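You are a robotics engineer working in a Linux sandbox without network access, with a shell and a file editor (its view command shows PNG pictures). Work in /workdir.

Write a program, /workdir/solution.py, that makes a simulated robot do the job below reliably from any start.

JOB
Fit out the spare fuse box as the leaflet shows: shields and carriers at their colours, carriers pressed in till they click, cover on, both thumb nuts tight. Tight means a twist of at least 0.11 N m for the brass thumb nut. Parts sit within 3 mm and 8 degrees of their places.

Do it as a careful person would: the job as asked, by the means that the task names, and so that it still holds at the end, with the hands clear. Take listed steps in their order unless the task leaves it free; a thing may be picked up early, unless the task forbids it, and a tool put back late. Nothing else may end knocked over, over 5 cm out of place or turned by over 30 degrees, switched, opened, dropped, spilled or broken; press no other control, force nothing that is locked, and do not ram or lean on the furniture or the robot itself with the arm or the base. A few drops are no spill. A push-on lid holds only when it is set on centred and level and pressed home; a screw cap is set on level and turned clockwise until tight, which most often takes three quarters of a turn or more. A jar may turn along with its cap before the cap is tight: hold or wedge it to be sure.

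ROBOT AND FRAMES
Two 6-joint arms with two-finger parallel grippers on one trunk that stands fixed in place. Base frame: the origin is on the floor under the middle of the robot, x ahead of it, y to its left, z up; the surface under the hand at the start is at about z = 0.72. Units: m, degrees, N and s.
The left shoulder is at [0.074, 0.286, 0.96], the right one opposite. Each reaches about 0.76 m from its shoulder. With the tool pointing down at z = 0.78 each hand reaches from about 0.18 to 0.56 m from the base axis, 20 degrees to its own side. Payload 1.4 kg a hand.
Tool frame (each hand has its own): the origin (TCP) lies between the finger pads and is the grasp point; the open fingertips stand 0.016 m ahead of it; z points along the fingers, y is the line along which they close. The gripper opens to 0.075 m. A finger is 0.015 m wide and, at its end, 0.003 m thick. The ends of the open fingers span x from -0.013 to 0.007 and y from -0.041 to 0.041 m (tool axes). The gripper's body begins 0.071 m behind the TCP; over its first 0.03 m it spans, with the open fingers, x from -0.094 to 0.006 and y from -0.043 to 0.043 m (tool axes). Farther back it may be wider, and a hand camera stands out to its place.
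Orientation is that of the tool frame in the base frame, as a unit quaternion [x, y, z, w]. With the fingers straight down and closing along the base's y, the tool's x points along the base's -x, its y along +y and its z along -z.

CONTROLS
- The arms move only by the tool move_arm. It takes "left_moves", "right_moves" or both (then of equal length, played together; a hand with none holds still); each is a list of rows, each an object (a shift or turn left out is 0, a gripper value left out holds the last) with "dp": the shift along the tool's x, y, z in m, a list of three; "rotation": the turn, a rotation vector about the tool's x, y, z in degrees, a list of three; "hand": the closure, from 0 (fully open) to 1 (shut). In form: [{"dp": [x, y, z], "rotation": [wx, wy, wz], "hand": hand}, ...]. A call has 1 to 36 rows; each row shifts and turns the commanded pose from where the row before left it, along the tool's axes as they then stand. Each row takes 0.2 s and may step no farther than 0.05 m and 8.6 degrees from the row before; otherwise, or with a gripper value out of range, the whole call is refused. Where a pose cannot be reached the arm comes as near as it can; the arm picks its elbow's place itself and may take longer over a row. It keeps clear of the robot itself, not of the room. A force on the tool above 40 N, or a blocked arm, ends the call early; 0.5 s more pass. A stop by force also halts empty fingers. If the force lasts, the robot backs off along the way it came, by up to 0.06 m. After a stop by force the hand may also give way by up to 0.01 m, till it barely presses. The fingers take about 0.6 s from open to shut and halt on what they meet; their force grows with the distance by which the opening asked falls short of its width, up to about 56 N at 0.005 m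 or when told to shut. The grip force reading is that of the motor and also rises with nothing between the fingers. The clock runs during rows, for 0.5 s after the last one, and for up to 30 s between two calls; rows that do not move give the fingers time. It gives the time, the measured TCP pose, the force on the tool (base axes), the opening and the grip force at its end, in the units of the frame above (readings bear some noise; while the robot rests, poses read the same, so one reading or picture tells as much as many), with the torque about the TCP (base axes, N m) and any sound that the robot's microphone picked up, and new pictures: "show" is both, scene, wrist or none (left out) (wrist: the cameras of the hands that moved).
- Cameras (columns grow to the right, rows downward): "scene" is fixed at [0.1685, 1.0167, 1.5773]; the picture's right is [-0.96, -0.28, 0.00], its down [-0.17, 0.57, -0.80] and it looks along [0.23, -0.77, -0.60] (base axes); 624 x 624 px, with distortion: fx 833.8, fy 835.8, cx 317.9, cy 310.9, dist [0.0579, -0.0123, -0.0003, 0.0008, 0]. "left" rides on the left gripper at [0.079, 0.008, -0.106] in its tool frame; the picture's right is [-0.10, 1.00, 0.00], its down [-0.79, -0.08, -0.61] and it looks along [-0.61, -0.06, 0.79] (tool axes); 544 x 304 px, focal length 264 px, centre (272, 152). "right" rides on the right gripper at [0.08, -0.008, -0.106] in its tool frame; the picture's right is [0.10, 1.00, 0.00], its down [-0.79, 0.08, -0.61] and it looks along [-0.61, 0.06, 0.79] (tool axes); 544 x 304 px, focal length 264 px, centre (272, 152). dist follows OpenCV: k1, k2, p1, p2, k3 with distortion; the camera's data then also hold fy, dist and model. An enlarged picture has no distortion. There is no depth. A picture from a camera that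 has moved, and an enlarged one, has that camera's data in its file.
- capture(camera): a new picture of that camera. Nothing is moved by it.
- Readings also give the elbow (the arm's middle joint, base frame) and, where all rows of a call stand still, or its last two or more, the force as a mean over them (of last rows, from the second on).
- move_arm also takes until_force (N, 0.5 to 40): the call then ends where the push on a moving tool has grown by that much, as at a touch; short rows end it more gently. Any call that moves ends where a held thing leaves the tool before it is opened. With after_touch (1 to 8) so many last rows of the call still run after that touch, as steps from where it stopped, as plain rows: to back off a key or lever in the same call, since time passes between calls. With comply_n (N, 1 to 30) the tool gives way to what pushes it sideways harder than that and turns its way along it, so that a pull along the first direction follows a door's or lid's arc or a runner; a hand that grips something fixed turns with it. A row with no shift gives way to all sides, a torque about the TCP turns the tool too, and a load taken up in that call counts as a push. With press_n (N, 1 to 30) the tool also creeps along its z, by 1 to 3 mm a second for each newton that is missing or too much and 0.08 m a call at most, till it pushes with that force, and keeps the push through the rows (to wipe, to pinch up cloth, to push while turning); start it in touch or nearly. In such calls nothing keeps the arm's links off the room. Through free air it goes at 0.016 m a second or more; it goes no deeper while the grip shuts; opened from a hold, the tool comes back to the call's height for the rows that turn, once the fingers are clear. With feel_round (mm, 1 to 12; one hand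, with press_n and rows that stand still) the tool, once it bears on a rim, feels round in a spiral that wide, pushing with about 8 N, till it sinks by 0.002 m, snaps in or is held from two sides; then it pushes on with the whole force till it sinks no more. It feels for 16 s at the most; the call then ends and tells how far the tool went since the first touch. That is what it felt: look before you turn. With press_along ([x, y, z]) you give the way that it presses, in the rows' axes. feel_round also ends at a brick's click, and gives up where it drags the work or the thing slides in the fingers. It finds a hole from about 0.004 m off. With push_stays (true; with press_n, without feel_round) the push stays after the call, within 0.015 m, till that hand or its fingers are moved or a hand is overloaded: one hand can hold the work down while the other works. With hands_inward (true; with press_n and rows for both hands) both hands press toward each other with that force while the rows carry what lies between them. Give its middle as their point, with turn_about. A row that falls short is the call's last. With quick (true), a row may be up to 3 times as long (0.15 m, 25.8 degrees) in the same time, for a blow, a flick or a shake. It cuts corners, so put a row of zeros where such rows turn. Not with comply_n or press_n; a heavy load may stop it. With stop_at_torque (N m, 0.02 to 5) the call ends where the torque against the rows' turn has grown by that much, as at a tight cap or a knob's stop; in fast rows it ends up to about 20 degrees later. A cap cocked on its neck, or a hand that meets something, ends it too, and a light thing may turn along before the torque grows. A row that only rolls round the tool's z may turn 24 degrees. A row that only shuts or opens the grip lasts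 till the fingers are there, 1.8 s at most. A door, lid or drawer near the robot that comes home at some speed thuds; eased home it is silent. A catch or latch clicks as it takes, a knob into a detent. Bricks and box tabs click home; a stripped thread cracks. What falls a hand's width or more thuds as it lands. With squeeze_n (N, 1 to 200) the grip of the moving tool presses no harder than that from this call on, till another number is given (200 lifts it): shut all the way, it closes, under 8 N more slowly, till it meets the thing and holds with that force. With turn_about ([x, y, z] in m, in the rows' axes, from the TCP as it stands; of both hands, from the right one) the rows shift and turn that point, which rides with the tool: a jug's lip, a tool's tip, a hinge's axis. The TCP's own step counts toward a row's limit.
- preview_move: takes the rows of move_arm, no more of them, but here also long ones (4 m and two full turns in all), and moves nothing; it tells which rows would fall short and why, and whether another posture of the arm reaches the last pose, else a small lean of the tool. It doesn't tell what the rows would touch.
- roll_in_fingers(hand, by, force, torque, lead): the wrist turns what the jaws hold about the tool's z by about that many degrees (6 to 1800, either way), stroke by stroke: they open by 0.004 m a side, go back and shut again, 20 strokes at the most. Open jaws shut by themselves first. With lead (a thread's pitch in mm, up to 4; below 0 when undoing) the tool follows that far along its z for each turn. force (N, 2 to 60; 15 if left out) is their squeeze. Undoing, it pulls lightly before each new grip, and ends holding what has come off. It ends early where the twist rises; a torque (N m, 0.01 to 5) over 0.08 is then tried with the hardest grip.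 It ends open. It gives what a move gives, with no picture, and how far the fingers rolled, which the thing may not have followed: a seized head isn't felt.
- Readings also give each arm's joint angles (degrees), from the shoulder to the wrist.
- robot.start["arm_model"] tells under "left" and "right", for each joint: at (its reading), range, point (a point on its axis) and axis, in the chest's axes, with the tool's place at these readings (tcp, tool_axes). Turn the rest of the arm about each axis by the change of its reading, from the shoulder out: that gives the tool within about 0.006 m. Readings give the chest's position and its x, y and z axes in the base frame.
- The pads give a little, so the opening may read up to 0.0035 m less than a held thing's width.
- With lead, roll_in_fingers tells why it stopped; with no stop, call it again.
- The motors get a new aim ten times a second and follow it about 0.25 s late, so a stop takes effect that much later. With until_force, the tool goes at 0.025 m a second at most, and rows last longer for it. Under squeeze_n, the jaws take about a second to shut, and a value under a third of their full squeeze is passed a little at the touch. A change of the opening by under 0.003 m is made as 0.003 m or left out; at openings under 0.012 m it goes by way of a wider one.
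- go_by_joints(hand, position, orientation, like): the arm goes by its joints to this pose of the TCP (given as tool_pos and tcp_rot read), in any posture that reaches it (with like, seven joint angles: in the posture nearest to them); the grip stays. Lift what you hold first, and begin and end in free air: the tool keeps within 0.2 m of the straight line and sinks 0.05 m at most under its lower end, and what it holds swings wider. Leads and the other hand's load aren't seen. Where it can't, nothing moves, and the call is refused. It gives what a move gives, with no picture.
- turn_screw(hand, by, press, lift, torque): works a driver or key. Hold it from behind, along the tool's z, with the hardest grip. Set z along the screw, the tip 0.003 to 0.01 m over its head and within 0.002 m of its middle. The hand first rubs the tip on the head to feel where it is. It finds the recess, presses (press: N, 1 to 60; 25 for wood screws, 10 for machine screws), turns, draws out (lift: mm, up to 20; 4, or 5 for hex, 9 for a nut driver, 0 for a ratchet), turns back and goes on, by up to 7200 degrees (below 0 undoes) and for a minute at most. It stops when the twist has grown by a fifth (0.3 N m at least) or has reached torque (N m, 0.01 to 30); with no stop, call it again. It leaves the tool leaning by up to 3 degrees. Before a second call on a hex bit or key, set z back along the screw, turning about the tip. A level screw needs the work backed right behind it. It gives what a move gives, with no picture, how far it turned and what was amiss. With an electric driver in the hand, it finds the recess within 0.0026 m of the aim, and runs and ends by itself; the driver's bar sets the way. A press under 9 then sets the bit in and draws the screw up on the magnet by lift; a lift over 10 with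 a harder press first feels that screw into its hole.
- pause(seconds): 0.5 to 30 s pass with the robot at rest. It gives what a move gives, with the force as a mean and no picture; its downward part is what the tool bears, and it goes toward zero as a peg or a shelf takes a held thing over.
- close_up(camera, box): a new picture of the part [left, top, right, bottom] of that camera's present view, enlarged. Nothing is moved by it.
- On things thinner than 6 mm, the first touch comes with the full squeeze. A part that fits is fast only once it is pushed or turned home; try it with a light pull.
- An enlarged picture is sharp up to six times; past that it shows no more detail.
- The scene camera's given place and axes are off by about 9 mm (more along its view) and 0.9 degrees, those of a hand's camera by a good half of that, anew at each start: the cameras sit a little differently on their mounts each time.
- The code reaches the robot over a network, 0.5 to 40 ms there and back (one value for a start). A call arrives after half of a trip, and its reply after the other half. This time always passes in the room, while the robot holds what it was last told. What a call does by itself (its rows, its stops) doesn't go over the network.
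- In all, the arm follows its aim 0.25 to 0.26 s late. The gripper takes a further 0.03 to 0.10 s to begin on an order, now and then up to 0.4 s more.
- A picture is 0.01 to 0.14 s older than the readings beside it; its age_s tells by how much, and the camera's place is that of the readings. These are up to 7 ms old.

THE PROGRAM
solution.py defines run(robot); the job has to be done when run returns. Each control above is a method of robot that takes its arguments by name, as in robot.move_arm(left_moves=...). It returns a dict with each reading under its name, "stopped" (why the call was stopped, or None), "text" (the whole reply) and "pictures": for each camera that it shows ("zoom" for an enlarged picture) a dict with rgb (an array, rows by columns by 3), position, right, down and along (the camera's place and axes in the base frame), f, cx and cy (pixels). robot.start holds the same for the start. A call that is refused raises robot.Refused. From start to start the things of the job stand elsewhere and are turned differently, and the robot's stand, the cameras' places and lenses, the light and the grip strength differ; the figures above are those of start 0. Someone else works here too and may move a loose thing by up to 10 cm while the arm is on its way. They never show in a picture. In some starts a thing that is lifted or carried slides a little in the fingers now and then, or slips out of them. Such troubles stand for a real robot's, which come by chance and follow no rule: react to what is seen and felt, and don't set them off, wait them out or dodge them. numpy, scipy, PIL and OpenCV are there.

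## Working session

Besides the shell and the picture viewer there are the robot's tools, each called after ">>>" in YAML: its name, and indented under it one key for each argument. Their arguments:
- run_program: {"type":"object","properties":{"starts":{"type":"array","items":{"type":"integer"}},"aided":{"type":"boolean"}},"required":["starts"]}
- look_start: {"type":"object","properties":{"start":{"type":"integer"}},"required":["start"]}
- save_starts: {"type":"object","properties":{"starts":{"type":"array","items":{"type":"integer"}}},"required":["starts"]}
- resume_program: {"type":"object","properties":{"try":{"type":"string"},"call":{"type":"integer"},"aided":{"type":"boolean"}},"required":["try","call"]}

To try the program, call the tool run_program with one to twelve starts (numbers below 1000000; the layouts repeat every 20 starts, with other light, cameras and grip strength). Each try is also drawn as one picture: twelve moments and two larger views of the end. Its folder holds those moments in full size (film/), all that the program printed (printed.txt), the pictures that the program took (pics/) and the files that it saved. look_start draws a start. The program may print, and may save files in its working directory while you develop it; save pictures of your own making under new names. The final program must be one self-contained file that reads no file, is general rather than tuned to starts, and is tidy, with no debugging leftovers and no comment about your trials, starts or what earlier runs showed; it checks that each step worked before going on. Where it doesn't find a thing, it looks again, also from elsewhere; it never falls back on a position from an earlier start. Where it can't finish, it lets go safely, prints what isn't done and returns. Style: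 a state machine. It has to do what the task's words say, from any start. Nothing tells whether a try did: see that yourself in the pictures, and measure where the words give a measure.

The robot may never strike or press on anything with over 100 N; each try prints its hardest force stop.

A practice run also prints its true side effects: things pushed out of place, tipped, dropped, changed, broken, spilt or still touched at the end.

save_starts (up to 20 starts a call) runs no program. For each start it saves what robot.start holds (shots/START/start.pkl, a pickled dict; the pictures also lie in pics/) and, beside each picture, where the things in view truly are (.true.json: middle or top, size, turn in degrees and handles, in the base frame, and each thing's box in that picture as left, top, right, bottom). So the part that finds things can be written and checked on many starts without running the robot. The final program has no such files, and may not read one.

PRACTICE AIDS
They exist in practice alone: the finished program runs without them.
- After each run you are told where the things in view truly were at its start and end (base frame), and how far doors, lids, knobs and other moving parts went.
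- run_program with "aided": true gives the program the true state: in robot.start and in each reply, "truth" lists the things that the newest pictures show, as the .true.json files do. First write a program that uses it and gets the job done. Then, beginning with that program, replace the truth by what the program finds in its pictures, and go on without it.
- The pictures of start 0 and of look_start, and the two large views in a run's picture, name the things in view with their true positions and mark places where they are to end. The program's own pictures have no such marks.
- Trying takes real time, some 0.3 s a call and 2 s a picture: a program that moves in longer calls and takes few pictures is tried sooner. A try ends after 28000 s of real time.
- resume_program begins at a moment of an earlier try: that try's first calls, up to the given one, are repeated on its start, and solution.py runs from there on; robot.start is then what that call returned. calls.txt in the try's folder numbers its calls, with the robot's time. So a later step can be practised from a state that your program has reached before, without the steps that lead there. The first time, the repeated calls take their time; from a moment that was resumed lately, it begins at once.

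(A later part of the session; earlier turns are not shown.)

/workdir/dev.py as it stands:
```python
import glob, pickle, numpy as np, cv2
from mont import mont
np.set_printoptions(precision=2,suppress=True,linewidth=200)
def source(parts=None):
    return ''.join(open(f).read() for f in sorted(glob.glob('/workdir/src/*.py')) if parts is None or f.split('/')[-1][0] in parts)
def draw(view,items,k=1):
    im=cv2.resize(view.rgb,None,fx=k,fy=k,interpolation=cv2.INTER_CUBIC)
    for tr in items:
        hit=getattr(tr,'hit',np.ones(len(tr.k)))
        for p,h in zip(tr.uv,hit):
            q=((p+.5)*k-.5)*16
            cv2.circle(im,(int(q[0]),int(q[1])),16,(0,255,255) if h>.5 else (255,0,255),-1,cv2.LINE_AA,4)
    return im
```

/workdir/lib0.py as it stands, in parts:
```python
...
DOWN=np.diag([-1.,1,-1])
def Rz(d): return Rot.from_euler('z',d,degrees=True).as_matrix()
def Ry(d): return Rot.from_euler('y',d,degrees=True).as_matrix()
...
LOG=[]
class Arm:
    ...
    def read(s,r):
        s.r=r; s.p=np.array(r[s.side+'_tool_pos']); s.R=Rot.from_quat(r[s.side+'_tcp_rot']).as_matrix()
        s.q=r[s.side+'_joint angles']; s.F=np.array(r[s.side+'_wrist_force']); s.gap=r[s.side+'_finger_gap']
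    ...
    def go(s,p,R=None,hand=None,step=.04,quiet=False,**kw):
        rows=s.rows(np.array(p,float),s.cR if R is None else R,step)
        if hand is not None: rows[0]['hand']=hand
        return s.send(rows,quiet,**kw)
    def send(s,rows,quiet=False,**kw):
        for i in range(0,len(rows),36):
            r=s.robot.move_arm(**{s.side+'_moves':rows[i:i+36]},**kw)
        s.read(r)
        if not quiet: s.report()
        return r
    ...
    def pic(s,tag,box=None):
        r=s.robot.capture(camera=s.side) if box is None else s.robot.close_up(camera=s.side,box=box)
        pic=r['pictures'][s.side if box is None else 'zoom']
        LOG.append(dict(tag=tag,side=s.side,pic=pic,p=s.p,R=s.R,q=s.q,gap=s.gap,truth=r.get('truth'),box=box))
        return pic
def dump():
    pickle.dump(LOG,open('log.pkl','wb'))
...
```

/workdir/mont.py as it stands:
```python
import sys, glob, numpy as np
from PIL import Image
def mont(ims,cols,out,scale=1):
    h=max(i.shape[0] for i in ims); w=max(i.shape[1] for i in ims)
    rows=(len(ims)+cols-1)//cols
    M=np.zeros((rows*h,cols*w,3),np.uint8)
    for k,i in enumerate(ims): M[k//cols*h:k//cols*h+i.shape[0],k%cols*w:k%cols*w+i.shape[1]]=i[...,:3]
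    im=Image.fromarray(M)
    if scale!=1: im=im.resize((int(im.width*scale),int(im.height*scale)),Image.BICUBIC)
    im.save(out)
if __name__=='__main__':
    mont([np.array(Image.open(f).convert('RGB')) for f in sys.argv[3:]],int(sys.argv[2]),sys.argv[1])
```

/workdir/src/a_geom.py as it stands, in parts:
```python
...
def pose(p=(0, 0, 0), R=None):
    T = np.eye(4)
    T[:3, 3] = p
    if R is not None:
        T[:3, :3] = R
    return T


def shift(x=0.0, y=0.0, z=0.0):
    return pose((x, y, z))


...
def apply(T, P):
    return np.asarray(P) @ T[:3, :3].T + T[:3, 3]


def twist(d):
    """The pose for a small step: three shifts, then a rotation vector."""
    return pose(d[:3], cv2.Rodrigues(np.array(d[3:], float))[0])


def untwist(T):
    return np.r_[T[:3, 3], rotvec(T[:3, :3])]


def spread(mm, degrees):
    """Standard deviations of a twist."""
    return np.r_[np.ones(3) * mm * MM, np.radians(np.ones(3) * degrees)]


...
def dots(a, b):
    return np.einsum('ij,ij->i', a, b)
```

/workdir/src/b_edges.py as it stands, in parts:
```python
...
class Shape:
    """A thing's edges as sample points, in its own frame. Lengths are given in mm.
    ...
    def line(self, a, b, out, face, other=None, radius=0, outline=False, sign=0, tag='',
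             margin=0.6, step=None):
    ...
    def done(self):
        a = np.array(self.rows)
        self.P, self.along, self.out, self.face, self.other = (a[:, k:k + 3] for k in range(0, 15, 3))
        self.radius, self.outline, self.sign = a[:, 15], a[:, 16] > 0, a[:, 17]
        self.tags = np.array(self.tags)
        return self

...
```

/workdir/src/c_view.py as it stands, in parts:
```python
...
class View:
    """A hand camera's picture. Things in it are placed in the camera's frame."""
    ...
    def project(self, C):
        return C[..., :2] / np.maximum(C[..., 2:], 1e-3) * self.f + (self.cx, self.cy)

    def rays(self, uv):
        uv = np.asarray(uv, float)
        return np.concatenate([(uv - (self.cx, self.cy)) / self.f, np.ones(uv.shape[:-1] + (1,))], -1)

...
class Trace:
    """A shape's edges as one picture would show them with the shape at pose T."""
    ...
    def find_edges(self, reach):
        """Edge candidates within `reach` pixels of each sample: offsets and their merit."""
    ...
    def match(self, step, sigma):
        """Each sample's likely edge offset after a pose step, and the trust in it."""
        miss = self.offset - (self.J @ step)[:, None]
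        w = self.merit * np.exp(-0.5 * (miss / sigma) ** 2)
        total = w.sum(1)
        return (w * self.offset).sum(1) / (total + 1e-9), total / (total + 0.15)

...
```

View /workdir/v/a.png

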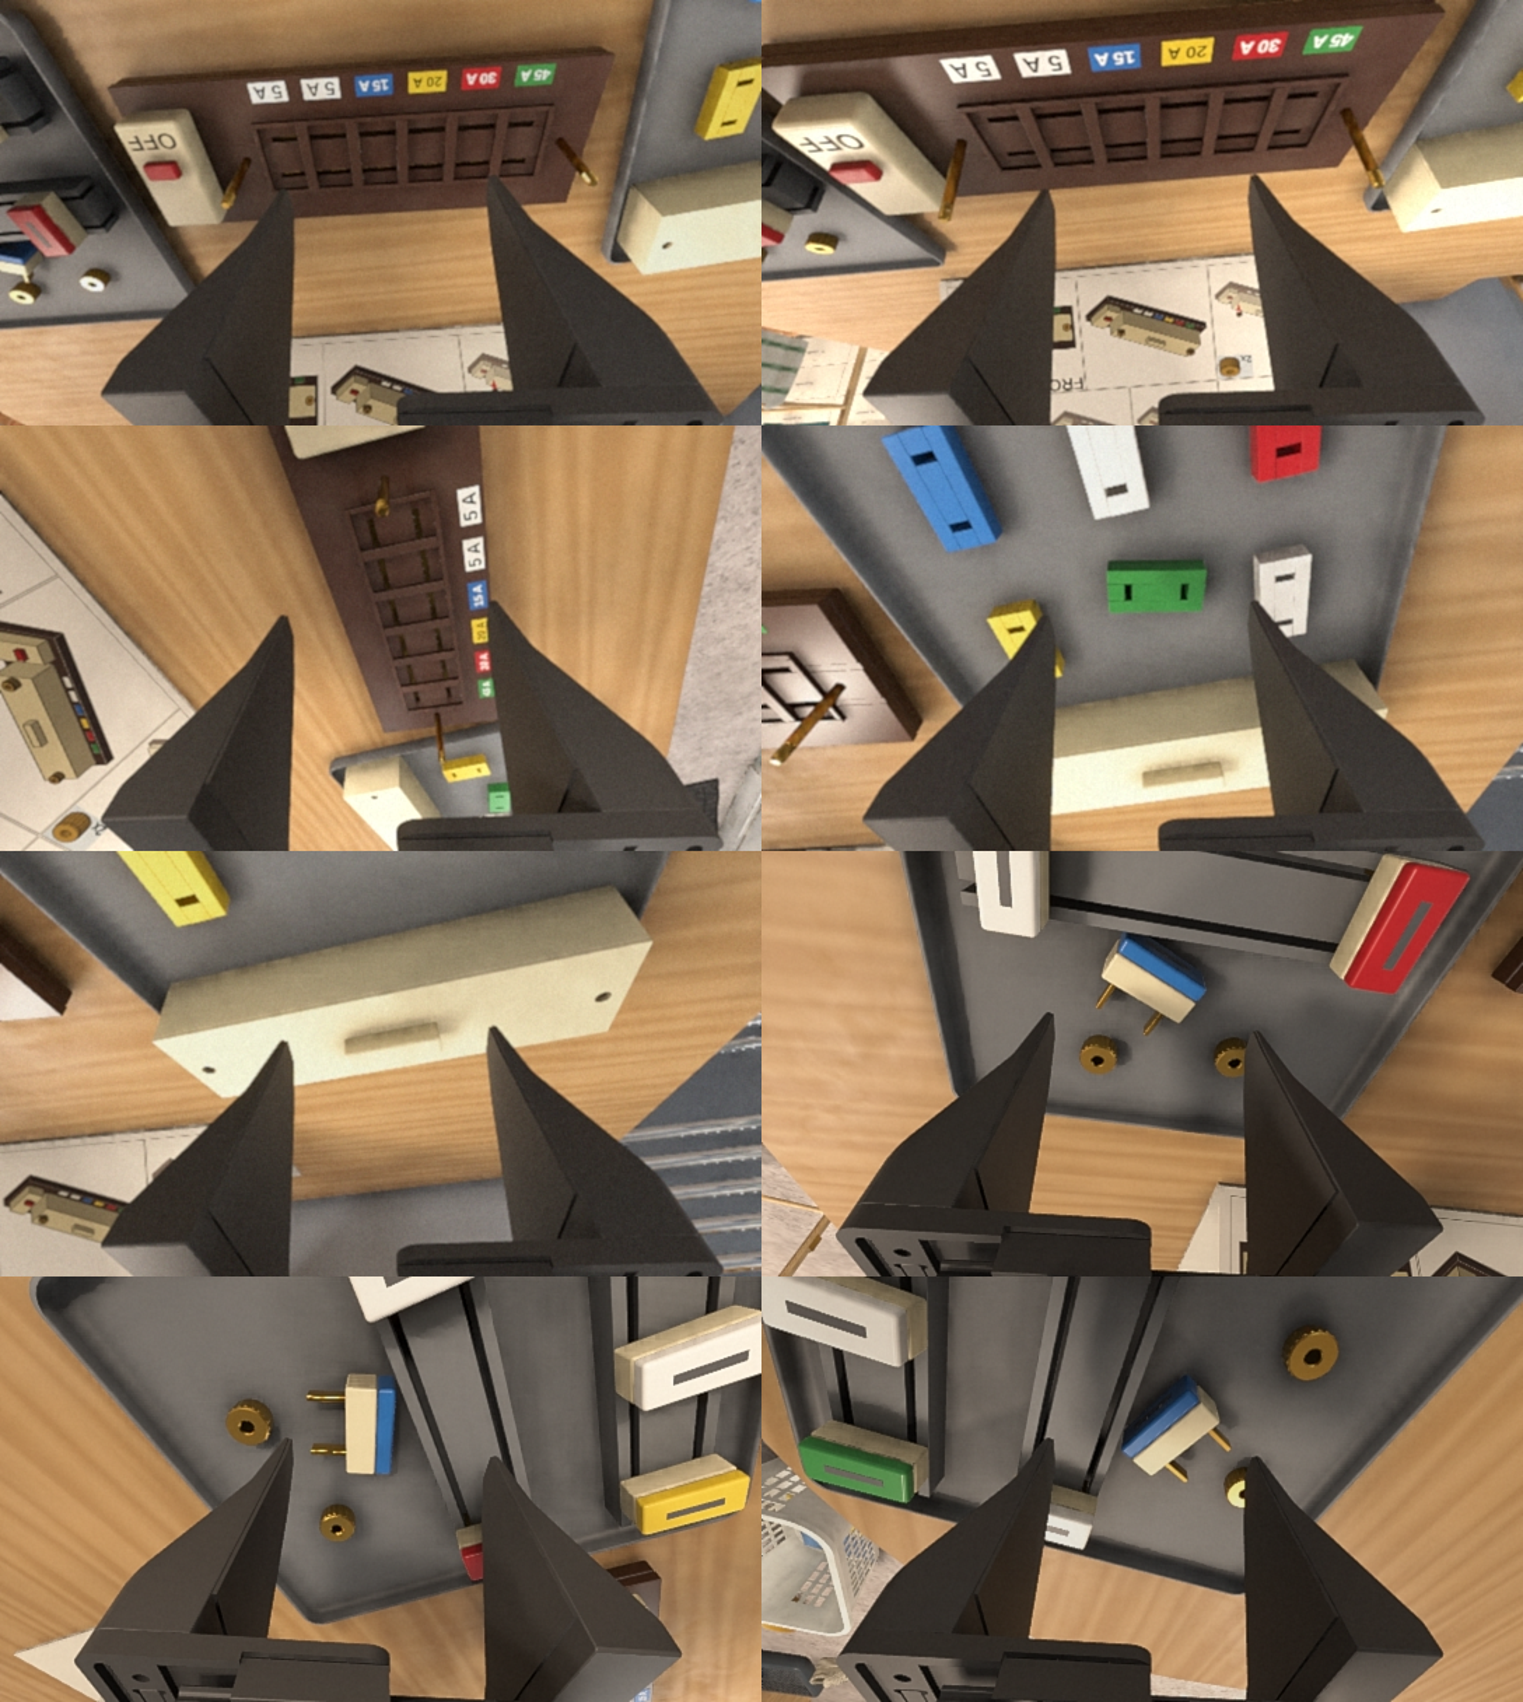

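View /workdir/v/b.png

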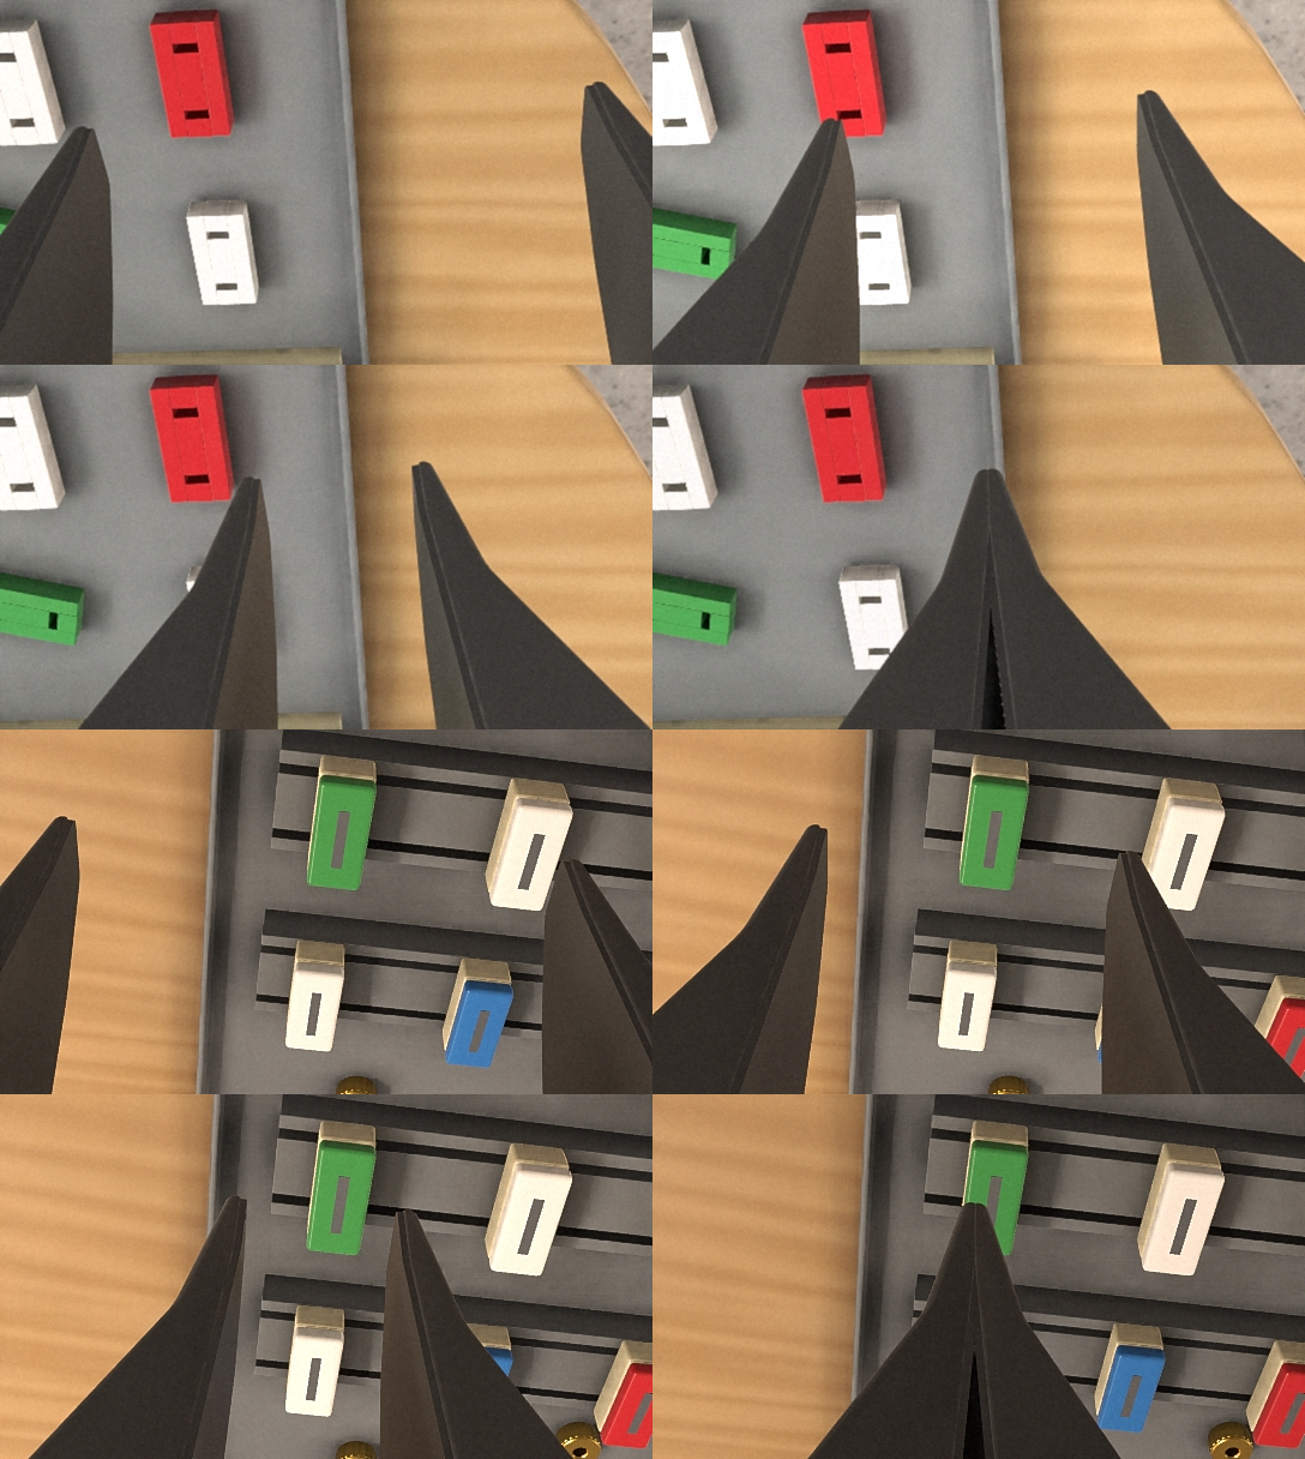

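View /workdir/v/c.png

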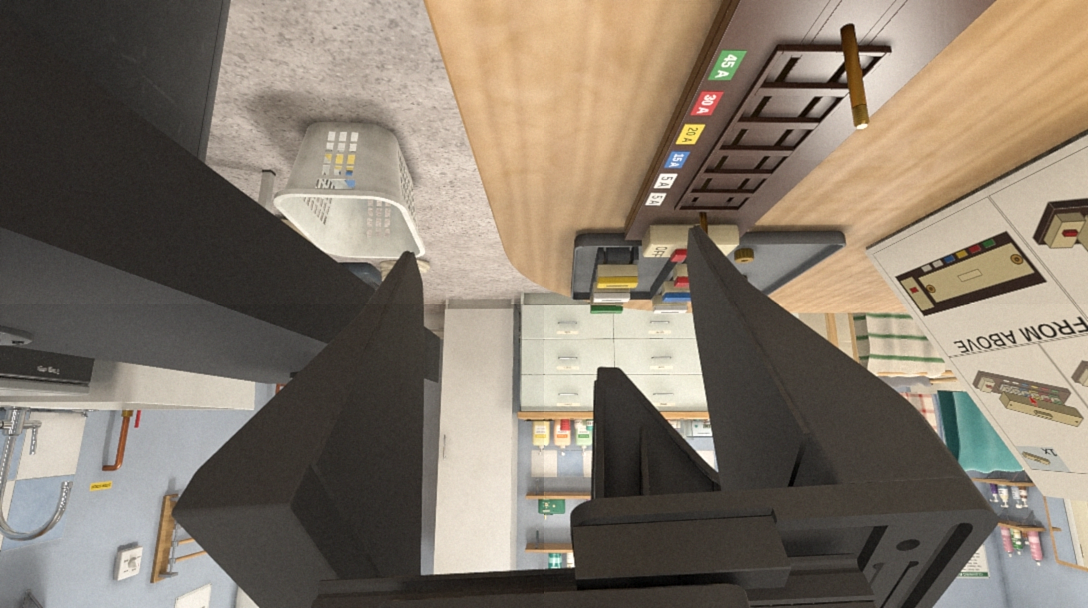

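```bash
cd /workdir && cat > solution.py <<'E'
import sys,os
sys.path.insert(0,'/workdir')
from lib0 import *
def run(robot):
    A={s:Arm(robot,s) for s in ('left','right')}
    b=[t for t in robot.start['truth'] if 'base' in t['name']][0]; c=np.array(b['centre'])
    LOG.append(dict(tag='start',start={k:v for k,v in robot.start.items() if k!='pictures'}))
    for s,sg in (('left',1),('right',-1)): A[s].go([.3,sg*.42,.95],DOWN,quiet=True)
    for s,sg in (('left',1),('right',-1)):
        a=A[s]
        a.go([c[0]-.1,c[1]+.02 if abs(c[1])<.08 else .08,.83],Rz(-sg*80)@Ry(10)@DOWN,quiet=True)
        for h in (0,.35,.7,1):
            a.send([dict(hand=h),{},{},{}],True); a.read(robot.pause(seconds=.5)); a.pic(f'w{h}'); a.pic(f'f{h}',[181,100,363,202])
            if h in(.35,.7):
                a.pic(f'z{h}',[227,110,318,161])
        a.send([dict(hand=0),{},{},{}],True)
        a.go([.3,sg*.42,.95],DOWN,quiet=True)
    dump()
E
```

```text
(no output)
```

>>> run_program:
  starts: [3,9,16,19]
  aided: true

```text
start 3: the program ran to its end; ended at 40 s after 44 calls; force stops 0; side effects: none; picture: runs/009_start3/film.png
truly, at the start (base frame, m): six-way fuse base middle [0.448, 0.018, 0.755], turned -79.0 degrees; green fuse shield middle [0.459, 0.331, 0.73], turned -93.0 degrees; red fuse shield middle [0.378, 0.406, 0.73], turned -93.0 degrees; yellow fuse shield middle [0.455, 0.261, 0.73], turned -93.0 degrees; blue fuse shield middle [0.369, 0.266, 0.73], turned -93.0 degrees; white fuse shield middle [0.463, 0.401, 0.73], turned -93.0 degrees; white fuse shield middle [0.373, 0.336, 0.73], turned -93.0 degrees; fuse cover middle [0.553, 0.325, 0.75], turned -93.0 degrees; green fuse carrier middle [0.396, -0.355, 0.745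], turned -90.0 degrees; red fuse carrier middle [0.482, -0.215, 0.745], turned -90.0 degrees; yellow fuse carrier middle [0.396, -0.215, 0.745], turned -90.0 degrees; blue fuse carrier middle [0.482, -0.285, 0.745], turned -90.0 degrees; white fuse carrier middle [0.396, -0.285, 0.745], turned -90.0 degrees; white fuse carrier middle [0.482, -0.355, 0.745], turned -90.0 degrees; brass thumb nut middle [0.574, -0.216, 0.73], turned 23.0 degrees; brass thumb nut middle [0.568, -0.325, 0.73], turned -90.0 degrees
truly, at the end (base frame, m): six-way fuse base middle [0.448, 0.018, 0.755], turned -79.0 degrees; green fuse shield middle [0.459, 0.331, 0.73], turned -93.0 degrees; red fuse shield middle [0.378, 0.406, 0.73], turned -93.0 degrees; yellow fuse shield middle [0.455, 0.261, 0.73], turned -93.0 degrees; blue fuse shield middle [0.369, 0.266, 0.73], turned -93.0 degrees; white fuse shield middle [0.463, 0.401, 0.73], turned -93.0 degrees; white fuse shield middle [0.373, 0.336, 0.73], turned -93.0 degrees; fuse cover middle [0.553, 0.325, 0.75], turned -93.0 degrees; green fuse carrier middle [0.396, -0.355, 0.745], turned -90.0 degrees; red fuse carrier middle [0.482, -0.215, 0.745], turned -90.0 degrees; yellow fuse carrier middle [0.396, -0.215, 0.745], turned -90.0 degrees; blue fuse carrier middle [0.482, -0.285, 0.745], turned -90.0 degrees; white fuse carrier middle [0.396, -0.285, 0.745], turned -90.0 degrees; white fuse carrier middle [0.482, -0.355, 0.745], turned -90.0 degrees; brass thumb nut middle [0.574, -0.216, 0.73], turned 23.0 degrees; brass thumb nut middle [0.568, -0.325, 0.73], turned -90.0 degrees

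start 9: the program ran to its end; ended at 39 s after 44 calls; force stops 0; side effects: none; picture: runs/009_start9/film.png
truly, at the start (base frame, m): six-way fuse base middle [0.446, 0.061, 0.755], turned -78.0 degrees; green fuse shield middle [0.481, 0.387, 0.73], turned -91.0 degrees; red fuse shield middle [0.396, 0.459, 0.73], turned -91.0 degrees; yellow fuse shield middle [0.479, 0.317, 0.73], turned -91.0 degrees; blue fuse shield middle [0.393, 0.319, 0.73], turned -91.0 degrees; white fuse shield middle [0.482, 0.457, 0.73], turned -91.0 degrees; white fuse shield middle [0.395, 0.389, 0.73], turned -91.0 degrees; fuse cover middle [0.575, 0.385, 0.75], turned -91.0 degrees; green fuse carrier middle [0.396, -0.305, 0.745], turned -90.0 degrees; red fuse carrier middle [0.482, -0.165, 0.745], turned -90.0 degrees; yellow fuse carrier middle [0.396, -0.165, 0.745], turned -90.0 degrees; blue fuse carrier middle [0.482, -0.235, 0.745], turned -90.0 degrees; white fuse carrier middle [0.396, -0.235, 0.745], turned -90.0 degrees; white fuse carrier middle [0.482, -0.305, 0.745], turned -90.0 degrees; brass thumb nut middle [0.568, -0.195, 0.73], turned -90.0 degrees; brass thumb nut middle [0.568, -0.275, 0.73], turned -90.0 degrees
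truly, at the end (base frame, m): six-way fuse base middle [0.446, 0.061, 0.755], turned -78.0 degrees; red fuse shield middle [0.396, 0.459, 0.73], turned -91.0 degrees; blue fuse shield middle [0.393, 0.319, 0.73], turned -91.0 degrees; white fuse shield middle [0.482, 0.457, 0.73], turned -91.0 degrees; white fuse shield middle [0.395, 0.389, 0.73], turned -91.0 degrees; fuse cover middle [0.575, 0.385, 0.75], turned -91.0 degrees; green fuse carrier middle [0.396, -0.305, 0.745], turned -90.0 degrees; red fuse carrier middle [0.482, -0.165, 0.745], turned -90.0 degrees; yellow fuse carrier middle [0.396, -0.165, 0.745], turned -90.0 degrees; blue fuse carrier middle [0.482, -0.235, 0.745], turned -90.0 degrees; white fuse carrier middle [0.396, -0.235, 0.745], turned -90.0 degrees; white fuse carrier middle [0.482, -0.305, 0.745], turned -90.0 degrees; brass thumb nut middle [0.568, -0.195, 0.73], turned -90.0 degrees; brass thumb nut middle [0.568, -0.275, 0.73], turned -90.0 degrees; fuse shield tray middle [0.487, 0.387, 0.728], turned -91.0 degrees; fuse carrier tray middle [0.488, -0.235, 0.731], turned -90.0 degrees

start 16: the program ran to its end; ended at 38 s after 44 calls; force stops 0; side effects: none; picture: runs/009_start16/film.png
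truly, at the start (base frame, m): six-way fuse base middle [0.469, 0.002, 0.755], turned -91.0 degrees; green fuse shield middle [0.482, 0.323, 0.73], turned -93.0 degrees; red fuse shield middle [0.399, 0.397, 0.73], turned -93.0 degrees; yellow fuse shield middle [0.478, 0.253, 0.73], turned -93.0 degrees; blue fuse shield middle [0.392, 0.258, 0.73], turned -93.0 degrees; white fuse shield middle [0.485, 0.393, 0.73], turned -93.0 degrees; white fuse shield middle [0.396, 0.327, 0.73], turned -93.0 degrees; fuse cover middle [0.575, 0.319, 0.75], turned -93.0 degrees; green fuse carrier middle [0.396, -0.355, 0.745], turned -90.0 degrees; red fuse carrier middle [0.482, -0.215, 0.745], turned -90.0 degrees; yellow fuse carrier middle [0.396, -0.215, 0.745], turned -90.0 degrees; blue fuse carrier middle [0.482, -0.285, 0.745], turned -90.0 degrees; white fuse carrier middle [0.396, -0.285, 0.745], turned -90.0 degrees; white fuse carrier middle [0.482, -0.355, 0.745], turned -90.0 degrees; brass thumb nut middle [0.568, -0.245, 0.73], turned -90.0 degrees; brass thumb nut middle [0.568, -0.325, 0.73], turned -90.0 degrees
truly, at the end (base frame, m): six-way fuse base middle [0.469, 0.002, 0.755], turned -91.0 degrees; green fuse shield middle [0.482, 0.323, 0.73], turned -93.0 degrees; red fuse shield middle [0.399, 0.397, 0.73], turned -93.0 degrees; yellow fuse shield middle [0.478, 0.253, 0.73], turned -93.0 degrees; blue fuse shield middle [0.392, 0.258, 0.73], turned -93.0 degrees; white fuse shield middle [0.485, 0.393, 0.73], turned -93.0 degrees; white fuse shield middle [0.396, 0.327, 0.73], turned -93.0 degrees; fuse cover middle [0.575, 0.319, 0.75], turned -93.0 degrees; green fuse carrier middle [0.396, -0.355, 0.745], turned -90.0 degrees; red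 fuse carrier middle [0.482, -0.215, 0.745], turned -90.0 degrees; yellow fuse carrier middle [0.396, -0.215, 0.745], turned -90.0 degrees; blue fuse carrier middle [0.482, -0.285, 0.745], turned -90.0 degrees; white fuse carrier middle [0.396, -0.285, 0.745], turned -90.0 degrees; white fuse carrier middle [0.482, -0.355, 0.745], turned -90.0 degrees; brass thumb nut middle [0.568, -0.245, 0.73], turned -90.0 degrees; brass thumb nut middle [0.568, -0.325, 0.73], turned -90.0 degrees

start 19: the program ran to its end; ended at 40 s after 44 calls; force stops 0; side effects: none; picture: runs/009_start19/film.png
truly, at the start (base frame, m): six-way fuse base middle [0.473, 0.006, 0.755], turned -87.0 degrees; green fuse shield middle [0.472, 0.328, 0.73], turned -92.0 degrees; red fuse shield middle [0.388, 0.4, 0.73], turned -92.0 degrees; yellow fuse shield middle [0.469, 0.258, 0.73], turned -92.0 degrees; blue fuse shield middle [0.384, 0.261, 0.73], turned -92.0 degrees; white fuse shield middle [0.474, 0.398, 0.73], turned -92.0 degrees; white fuse shield middle [0.386, 0.33, 0.73], turned -92.0 degrees; fuse cover middle [0.566, 0.324, 0.75], turned -92.0 degrees; green fuse carrier middle [0.396, -0.355, 0.745], turned -90.0 degrees; red fuse carrier middle [0.482, -0.215, 0.745], turned -90.0 degrees; yellow fuse carrier middle [0.396, -0.215, 0.745], turned -90.0 degrees; blue fuse carrier middle [0.482, -0.285, 0.745], turned -90.0 degrees; white fuse carrier middle [0.396, -0.285, 0.745], turned -90.0 degrees; white fuse carrier middle [0.482, -0.355, 0.745], turned -90.0 degrees; brass thumb nut middle [0.559, -0.239, 0.73], turned 87.0 degrees; brass thumb nut middle [0.568, -0.325, 0.73], turned -90.0 degrees
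truly, at the end (base frame, m): six-way fuse base middle [0.473, 0.006, 0.755], turned -87.0 degrees; fuse cover middle [0.566, 0.324, 0.75], turned -92.0 degrees; green fuse carrier middle [0.396, -0.355, 0.745], turned -90.0 degrees; red fuse carrier middle [0.482, -0.215, 0.745], turned -90.0 degrees; yellow fuse carrier middle [0.396, -0.215, 0.745], turned -90.0 degrees; blue fuse carrier middle [0.482, -0.285, 0.745], turned -90.0 degrees; white fuse carrier middle [0.396, -0.285, 0.745], turned -90.0 degrees; white fuse carrier middle [0.482, -0.355, 0.745], turned -90.0 degrees; brass thumb nut middle [0.559, -0.239, 0.73], turned 87.0 degrees; brass thumb nut middle [0.568, -0.325, 0.73], turned -90.0 degrees; fuse shield tray middle [0.478, 0.327, 0.728], turned -92.0 degrees; fuse carrier tray middle [0.488, -0.285, 0.731], turned -90.0 degrees
```

```bash
cd /workdir && python3 -c "
from dev import *
L=pickle.load(open('runs/009_start16/log.pkl','rb'))
g=lambda t,s:[l for l in L if l['tag']==t and l['side']==s][0]
def br(im): return (255*(im/255.)**.55).astype(np.uint8)
mont([br(g(t,'left')['pic']['rgb']) for t in('w0','w0.7','z0.35','z0.7','f0.7','f1')],2,'v/a.png',1.5)
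for l in L[1:]: print(l['tag'],l['side'],l['gap'],l['pic']['f'],l['pic']['cx'],l['pic']['cy'])
"
```

```text
w0 left 0.0749 264.3 272.0 152.0
f0 left 0.0749 787.7 272.0 155.0
w0.35 left 0.049 264.3 272.0 152.0
f0.35 left 0.049 787.7 272.0 155.0
z0.35 left 0.049 1575.5 269.0 250.4
w0.7 left 0.023 264.3 272.0 152.0
f0.7 left 0.023 787.7 272.0 155.0
z0.7 left 0.023 1575.5 269.0 250.4
w1 left 0.0 264.3 272.0 152.0
f1 left 0.0 787.7 272.0 155.0
w0 right 0.0749 264.3 272.0 152.0
f0 right 0.0749 787.7 272.0 155.0
w0.35 right 0.049 264.3 272.0 152.0
f0.35 right 0.049 787.7 272.0 155.0
z0.35 right 0.049 1575.5 269.0 250.4
w0.7 right 0.0221 264.3 272.0 152.0
f0.7 right 0.0221 787.7 272.0 155.0
z0.7 right 0.0221 1575.5 269.0 250.4
w1 right 0.0 264.3 272.0 152.0
f1 right 0.0 787.7 272.0 155.0
```

View /workdir/v/a.png

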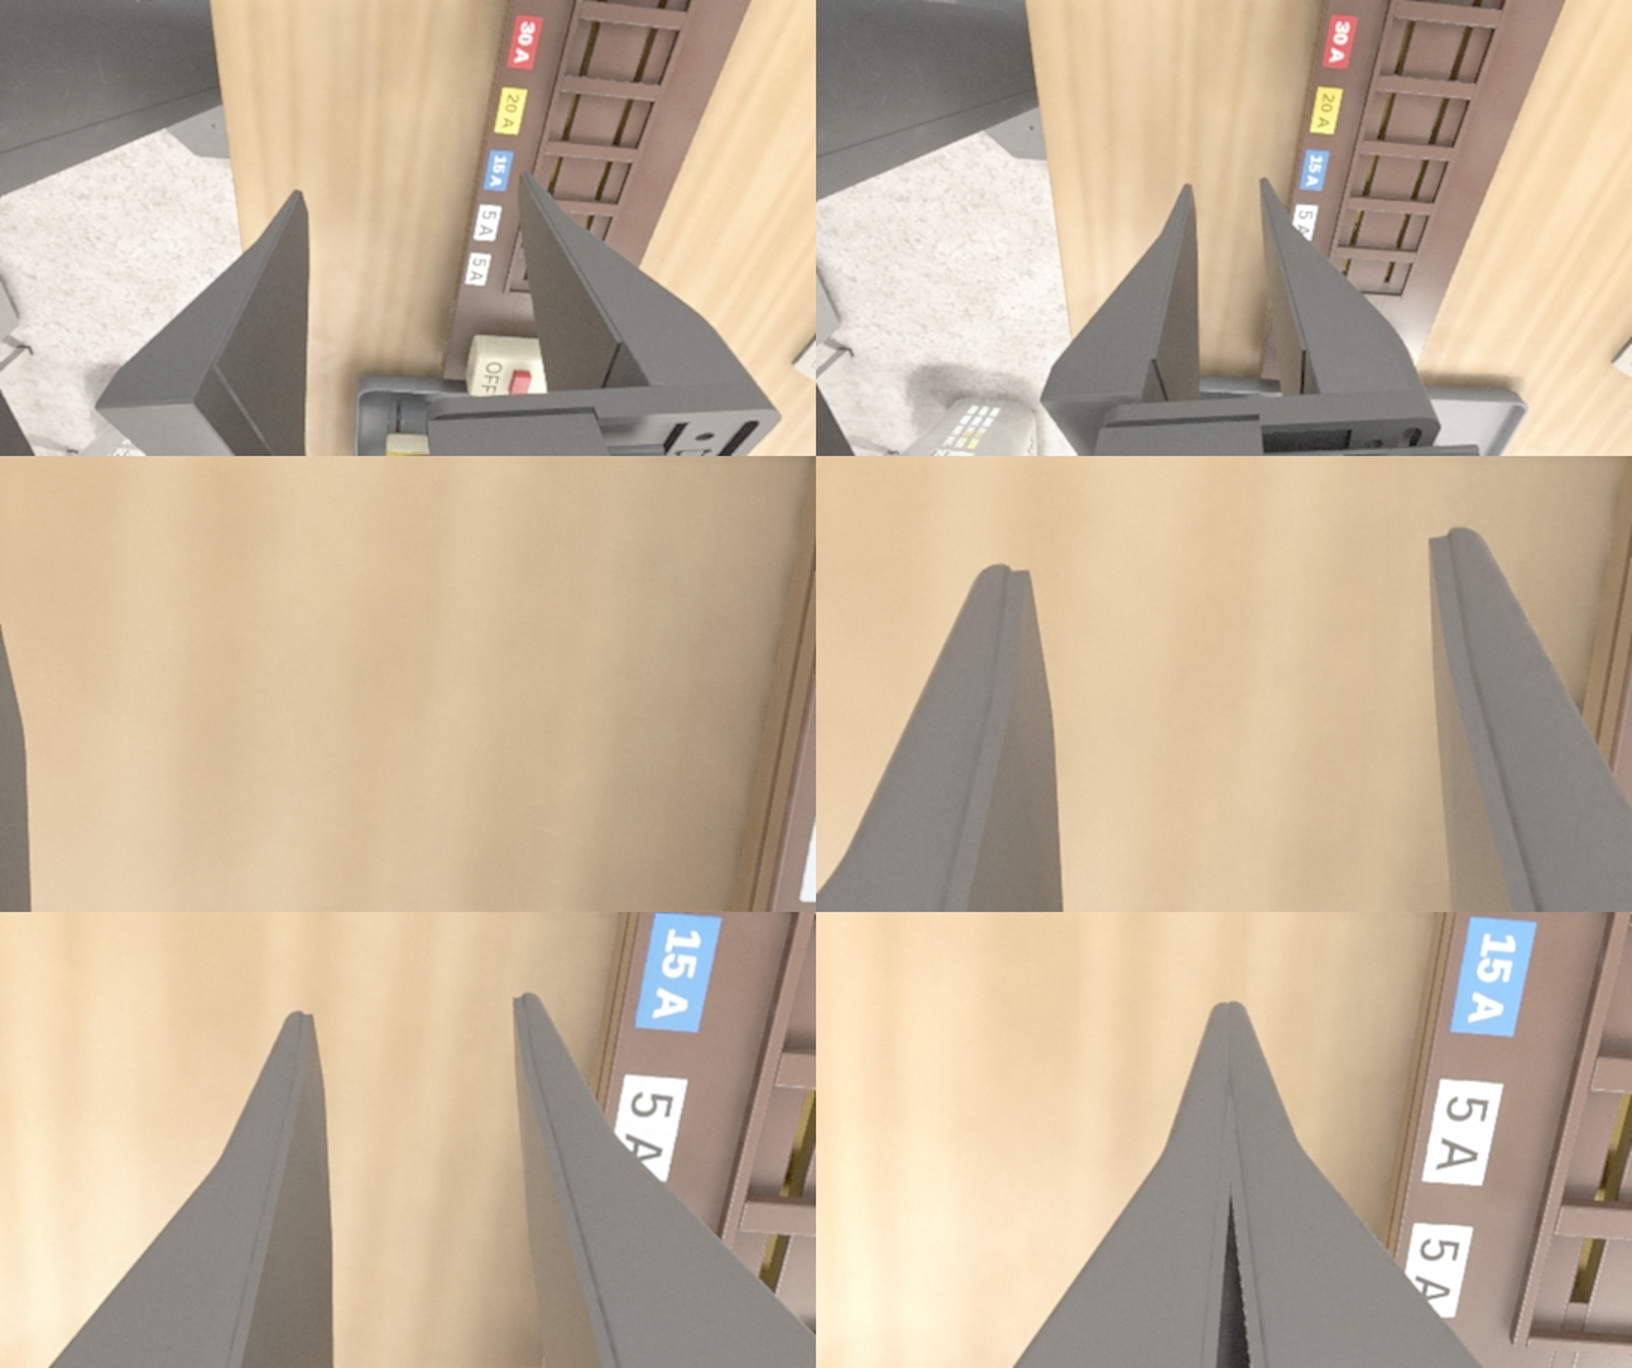

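```bash
cd /workdir && cat > fing.py <<'E'
from dev import *
exec(source('abc'))
from scipy.optimize import least_squares
def cam(p): return pose(p['position'],Rotation.from_matrix(np.c_[p['right'],p['down'],p['along']]).as_matrix())
L=pickle.load(open('runs/009_start16/log.pkl','rb'))
G={l['tag']:l for l in L[1:] if l['side']=='left'}
org={'w0':(0,0),'w0.7':(816,0),'z0.7':(816,456),'f0.7':(0,912),'f1':(816,912)}
obs={'P':[('w0',-1,301,191),('w0',1,521,175),('z0.7',-1,1029,571),('z0.7',1,1429,539),('f1',1,1230,1004)],
'B':[('w0',-1,256,243),('f0.7',-1,218,1163),('f0.7',1,615,1130),('f1',-1,1164,1156),('f1',1,1304,1150)],
'root':[('w0',-1,97,407),('w0.7',-1,1043,398)],
'k2':[('w0',1,714,327),('w0.7',1,1394,328)],
'k3':[('w0',1,781,417),('w0.7',1,1440,420)],
'padend':[('w0',-1,216,368),('w0',1,621,343),('w0.7',-1,1155,360),('w0.7',1,1305,350)],
'Q':[('w0',-1,307,213),('z0.7',-1,1053,715),('f0.7',-1,326,1090)],
}
M=inv(pose(G['w0']['p'],G['w0']['R']))@cam(G['w0']['pic']); print(M)
names=list(obs)
def res(x):
    C=inv(M@twist(x[:6]*spread(1,1))); r=[]
    for i,n in enumerate(names):
        p=x[6+3*i:9+3*i]
        for tag,sg,u,v in obs[n]:
            vw=View(G[tag]['pic']); q=np.array([p[0],sg*(p[1]+G[tag]['gap']*500),p[2]])*MM
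            r+=list(vw.project(apply(C,q))-((np.array([u,v])-org[tag]+.5)/1.5-.5))
    return np.r_[r,x[:3]/4,x[3:6]/.5,(x[6]-6)/.2,(x[8]-16)/.2]
s=least_squares(res,np.r_[np.zeros(6),np.tile([7,0,0.],len(names))]); print(s.x[:6],np.abs(s.fun).max())
for i,n in enumerate(names): print(n,s.x[6+3*i:9+3*i])
C=M@twist(s.x[:6]*spread(1,1))
for u,v in((309,260),(307,330),(305,400),(306,455)):
    d=C[:3,:3]@View(G['w0']['pic']).rays(np.array([u,v])/1.5); print((C[:3,3]+d*(-.038-C[1,3])/d[1])*1000)
E
python3 fing.py
```

```text
[[-0.1  -0.79 -0.61  0.08]
 [ 1.   -0.08 -0.06  0.01]
 [-0.   -0.61  0.79 -0.11]
 [ 0.    0.    0.    1.  ]]
[-3.33 -0.36  7.2   0.06  0.95 -0.16] 3.5954873604834745
P [ 6.01 -0.   15.99]
B [  9.05   6.65 -14.71]
root [  6.68  24.73 -60.06]
k2 [  9.2   21.15 -51.69]
k3 [  4.84  24.14 -67.64]
padend [  6.53   3.69 -52.92]
Q [-2.86 -0.28 14.02]
[-16.67 -38.     4.9 ]
[-29.8  -38.   -15.65]
[-41.48 -38.   -33.93]
[-52.25 -38.   -45.93]
```

```bash
cd /workdir && cat > fing2.py <<'E'
from dev import *
exec(source('abc'))
def cam(p): return pose(p['position'],Rotation.from_matrix(np.c_[p['right'],p['down'],p['along']]).as_matrix())
def fingers(gap,ax,ay,bx,by,bz,cx,cy,tz,px,qx,qy,qz,rx,ry):
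    s=Shape(1.0)
    for sg in (-1,1):
        m=lambda x,y,z:(x,sg*(y+gap/2),z)
        s.line(m(ax,ay,13),m(bx,by,bz),sg*Y,X,sign=1,step=1.5,tag='ab')
        s.line(m(bx,by,bz),m(cx,cy,-45),sg*Y,X,sign=1,step=2,tag='bc')
        s.line(m(px,0,tz),m(px,1.8,tz),Z,X,sign=1,step=.3,margin=.2,tag='tip')
        s.line(m(px,qy,16),m(qx,qy,qz),Z,-sg*Y,sign=1,step=1,tag='pq')
        s.line(m(qx,qy,qz),m(rx,ry,-35),Z-X,-sg*Y,sign=1,step=2.5,tag='qr')
    return s.done()
par=dict(ax=6,ay=2.3,bx=7,by=6.4,bz=-13,cx=7,cy=18.5,tz=16.2,px=6,qx=-3,qy=0,qz=15,rx=-42,ry=0)
cams=[]
for f in sorted(glob.glob('runs/00[89]_*/log.pkl')):
    L=pickle.load(open(f,'rb'))
    for side in('left','right'):
        ls=[l for l in L if l.get('side')==side and l['tag'][0] in 'fwz' and l['tag']!='finger' and l['tag']!='z0.35']
        M=inv(pose(ls[0]['p'],ls[0]['R']))@cam(ls[0]['pic']); cams.append(dict(n=f[5:-8]+side[0],M=M,obs=[[View(l['pic']),l['gap']*1000] for l in ls],T=inv(M),tags=[l['tag'] for l in ls]))
for c in cams:
    c['G']=c['T']
    for i in (c['tags'].index('f0'),):
        F=Fit([c['obs'][i][0]],fingers(c['obs'][i][1],**par),c['G'],spread(5,1),reach=4,search=12)
    c['T']=F.T; print(c['n'],round(F.score,2),untwist(c['M']@F.T)/spread(1,1))
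free=list(par); n=len(free); p0=dict(par)
for width in (1.5,1,.7,.5,.3,.3,.2,.2):
    N=n+6*len(cams); H=np.zeros((N,N)); g=np.zeros(N); rs=[]
    for i,c in enumerate(cams):
        for v,gap in c['obs']:
            sh=fingers(gap,**par); t=Trace(v,sh,c['T'])
            if len(t.k)<5: continue
            px=max(width*MM*np.median(t.scale),1.5); t.find_edges(np.ceil(px+1)); off,tr=t.match(np.zeros(6),max(px*.5,.7))
            J=np.zeros((len(t.k),N)); J[:,n+6*i:n+6*i+6]=t.J
            for j,f in enumerate(free):
                for e in(1e-4,-1e-4):
                    s2=fingers(gap,**{**par,f:par[f]+e})
                    if len(s2.P)==len(sh.P): break
                J[:,j]=dots(t.J[:,:3],((s2.P-sh.P)/e)[t.k])
            tr=tr/(0.3+(t.scale*1e-4)**2)
            H+=(J.T*tr)@J; g+=J.T@(tr*off); rs.append(np.sqrt((tr*(off/t.scale*1e3)**2).sum()/tr.sum()))
        e=untwist(c['M']@c['T']@shift(.079,0,-.106))-np.r_[.079,0,-.106,0,0,0]
        k=slice(n+6*i,n+6*i+6); A=np.eye(6); A[:3,3:]=-np.cross(np.eye(3),[.079,0,-.106]).T*-1
        A[:3,3:]=np.array([np.cross(a,[.079,0,-.106]) for a in np.eye(3)]).T
        W=np.diag(spread(3,.4)**-2); H[k,k]+=A.T@W@A; g[k]-=A.T@W@e; c['e']=e/spread(1,1)
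    w=np.array([1e3 if f in('px','tz') else .3 for f in free]); H[:n,:n]+=np.diag(w); g[:n]-=w*[par[f]-p0[f] for f in free]
    s=np.linalg.solve(H,g)
    for j,f in enumerate(free): par[f]+=s[j]
    for i,c in enumerate(cams): c['T']=c['T']@twist(s[n+6*i:n+6*i+6])
    print(np.round(np.percentile(rs,[50,90,100]),3))
print({k:round(float(v),2) for k,v in par.items()})
for c in cams: print(c['n'],c['e'])
print(np.mean([c['e'] for c in cams],0),np.std([c['e'] for c in cams],0))
c=cams[6]; mont([draw(v,Fit([v],fingers(g,**par),c['T'],spread(.01,.01),reach=.3).traces) for v,g in c['obs'][:6]],2,'v/a.png',1.3)
E
python3 fing2.py
```

```text
008_start0l 0.48 [ 0.71  2.14  2.58  0.08  1.06 -0.34]
008_start0r 0.5 [-0.43 -0.43  5.9  -0.21  1.72 -0.79]
008_start2l 0.52 [ 0.5   0.22 -4.92  0.23  1.04  1.52]
008_start2r 0.51 [-0.74 -0.03 -4.97  0.52  1.15 -1.31]
008_start7l 0.29 [ 0.26 -3.78  2.01  1.89 -1.93  0.91]
008_start7r 0.46 [ 7.94 -1.04 -0.7   0.75  0.41 -0.94]
009_start16l 0.36 [ 0.8  -1.2   1.76 -0.14  0.85 -1.94]
009_start16r 0.51 [ 0.35 -6.64 -1.25  0.52  1.08 -0.16]
009_start19l 0.51 [-0.79  0.32  7.31  0.49  1.6  -0.52]
009_start19r 0.45 [-0.54  3.14 -6.34  0.11  0.48 -0.48]
009_start3l 0.52 [-3.25  3.76  3.4   0.1   0.46 -1.75]
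009_start3r 0.47 [ 3.31  2.7   2.87 -0.5   0.67  0.78]
009_start9l 0.55 [-3.09 -2.14 -1.35 -2.99  5.37 -1.13]
009_start9r 0.51 [-3.29  0.03  0.21 -0.17  0.81  1.26]
[0.58 0.79 1.05]
[0.37 0.55 0.72]
[0.31 0.42 0.6 ]
[0.25 0.4  0.54]
[0.17 0.37 0.57]
[0.16 0.34 0.59]
[0.14 0.34 0.6 ]
[0.14 0.34 0.58]
{'ax': 8.39, 'ay': 1.66, 'bx': 9.26, 'by': 6.24, 'bz': -15.78, 'cx': 9.81, 'cy': 17.9, 'tz': 16.21, 'px': 6.0, 'qx': -6.9, 'qy': -0.03, 'qz': 14.95, 'rx': -45.2, 'ry': 0.85}
008_start0l [ 1.48  3.32  3.77  0.45 -1.09  0.13]
008_start0r [-1.59 -0.98  4.67 -0.13  0.07 -0.39]
008_start2l [ 1.42  2.42 -4.14  0.74 -0.67  0.42]
008_start2r [ 0.94 -0.25 -6.42 -0.01 -0.99 -0.5 ]
008_start7l [ 0.2   1.1   3.32  2.02 -0.42  1.06]
008_start7r [ 8.49 -3.2  -2.16 -0.52 -0.54 -0.88]
009_start16l [ 0.14  1.38  0.57  0.34 -0.01  0.71]
009_start16r [ 1.73 -6.17 -1.22  0.19 -0.87  0.39]
009_start19l [-1.57  1.66  5.2   0.47  0.07  0.  ]
009_start19r [-2.   -1.29 -8.06 -0.66  0.58 -2.09]
009_start3l [-1.87  5.65  1.05  0.26 -0.96  0.21]
009_start3r [ 3.83 -0.09  1.32 -0.58 -0.74 -0.62]
009_start9l [-12.72 -11.69  -7.86  -3.91   5.48  -1.38]
009_start9r [-3.15 -1.48 -1.58 -0.37 -0.36 -0.01]
[-0.33 -0.69 -0.82 -0.12 -0.03 -0.21] [4.45 4.12 4.32 1.24 1.6  0.81]
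```

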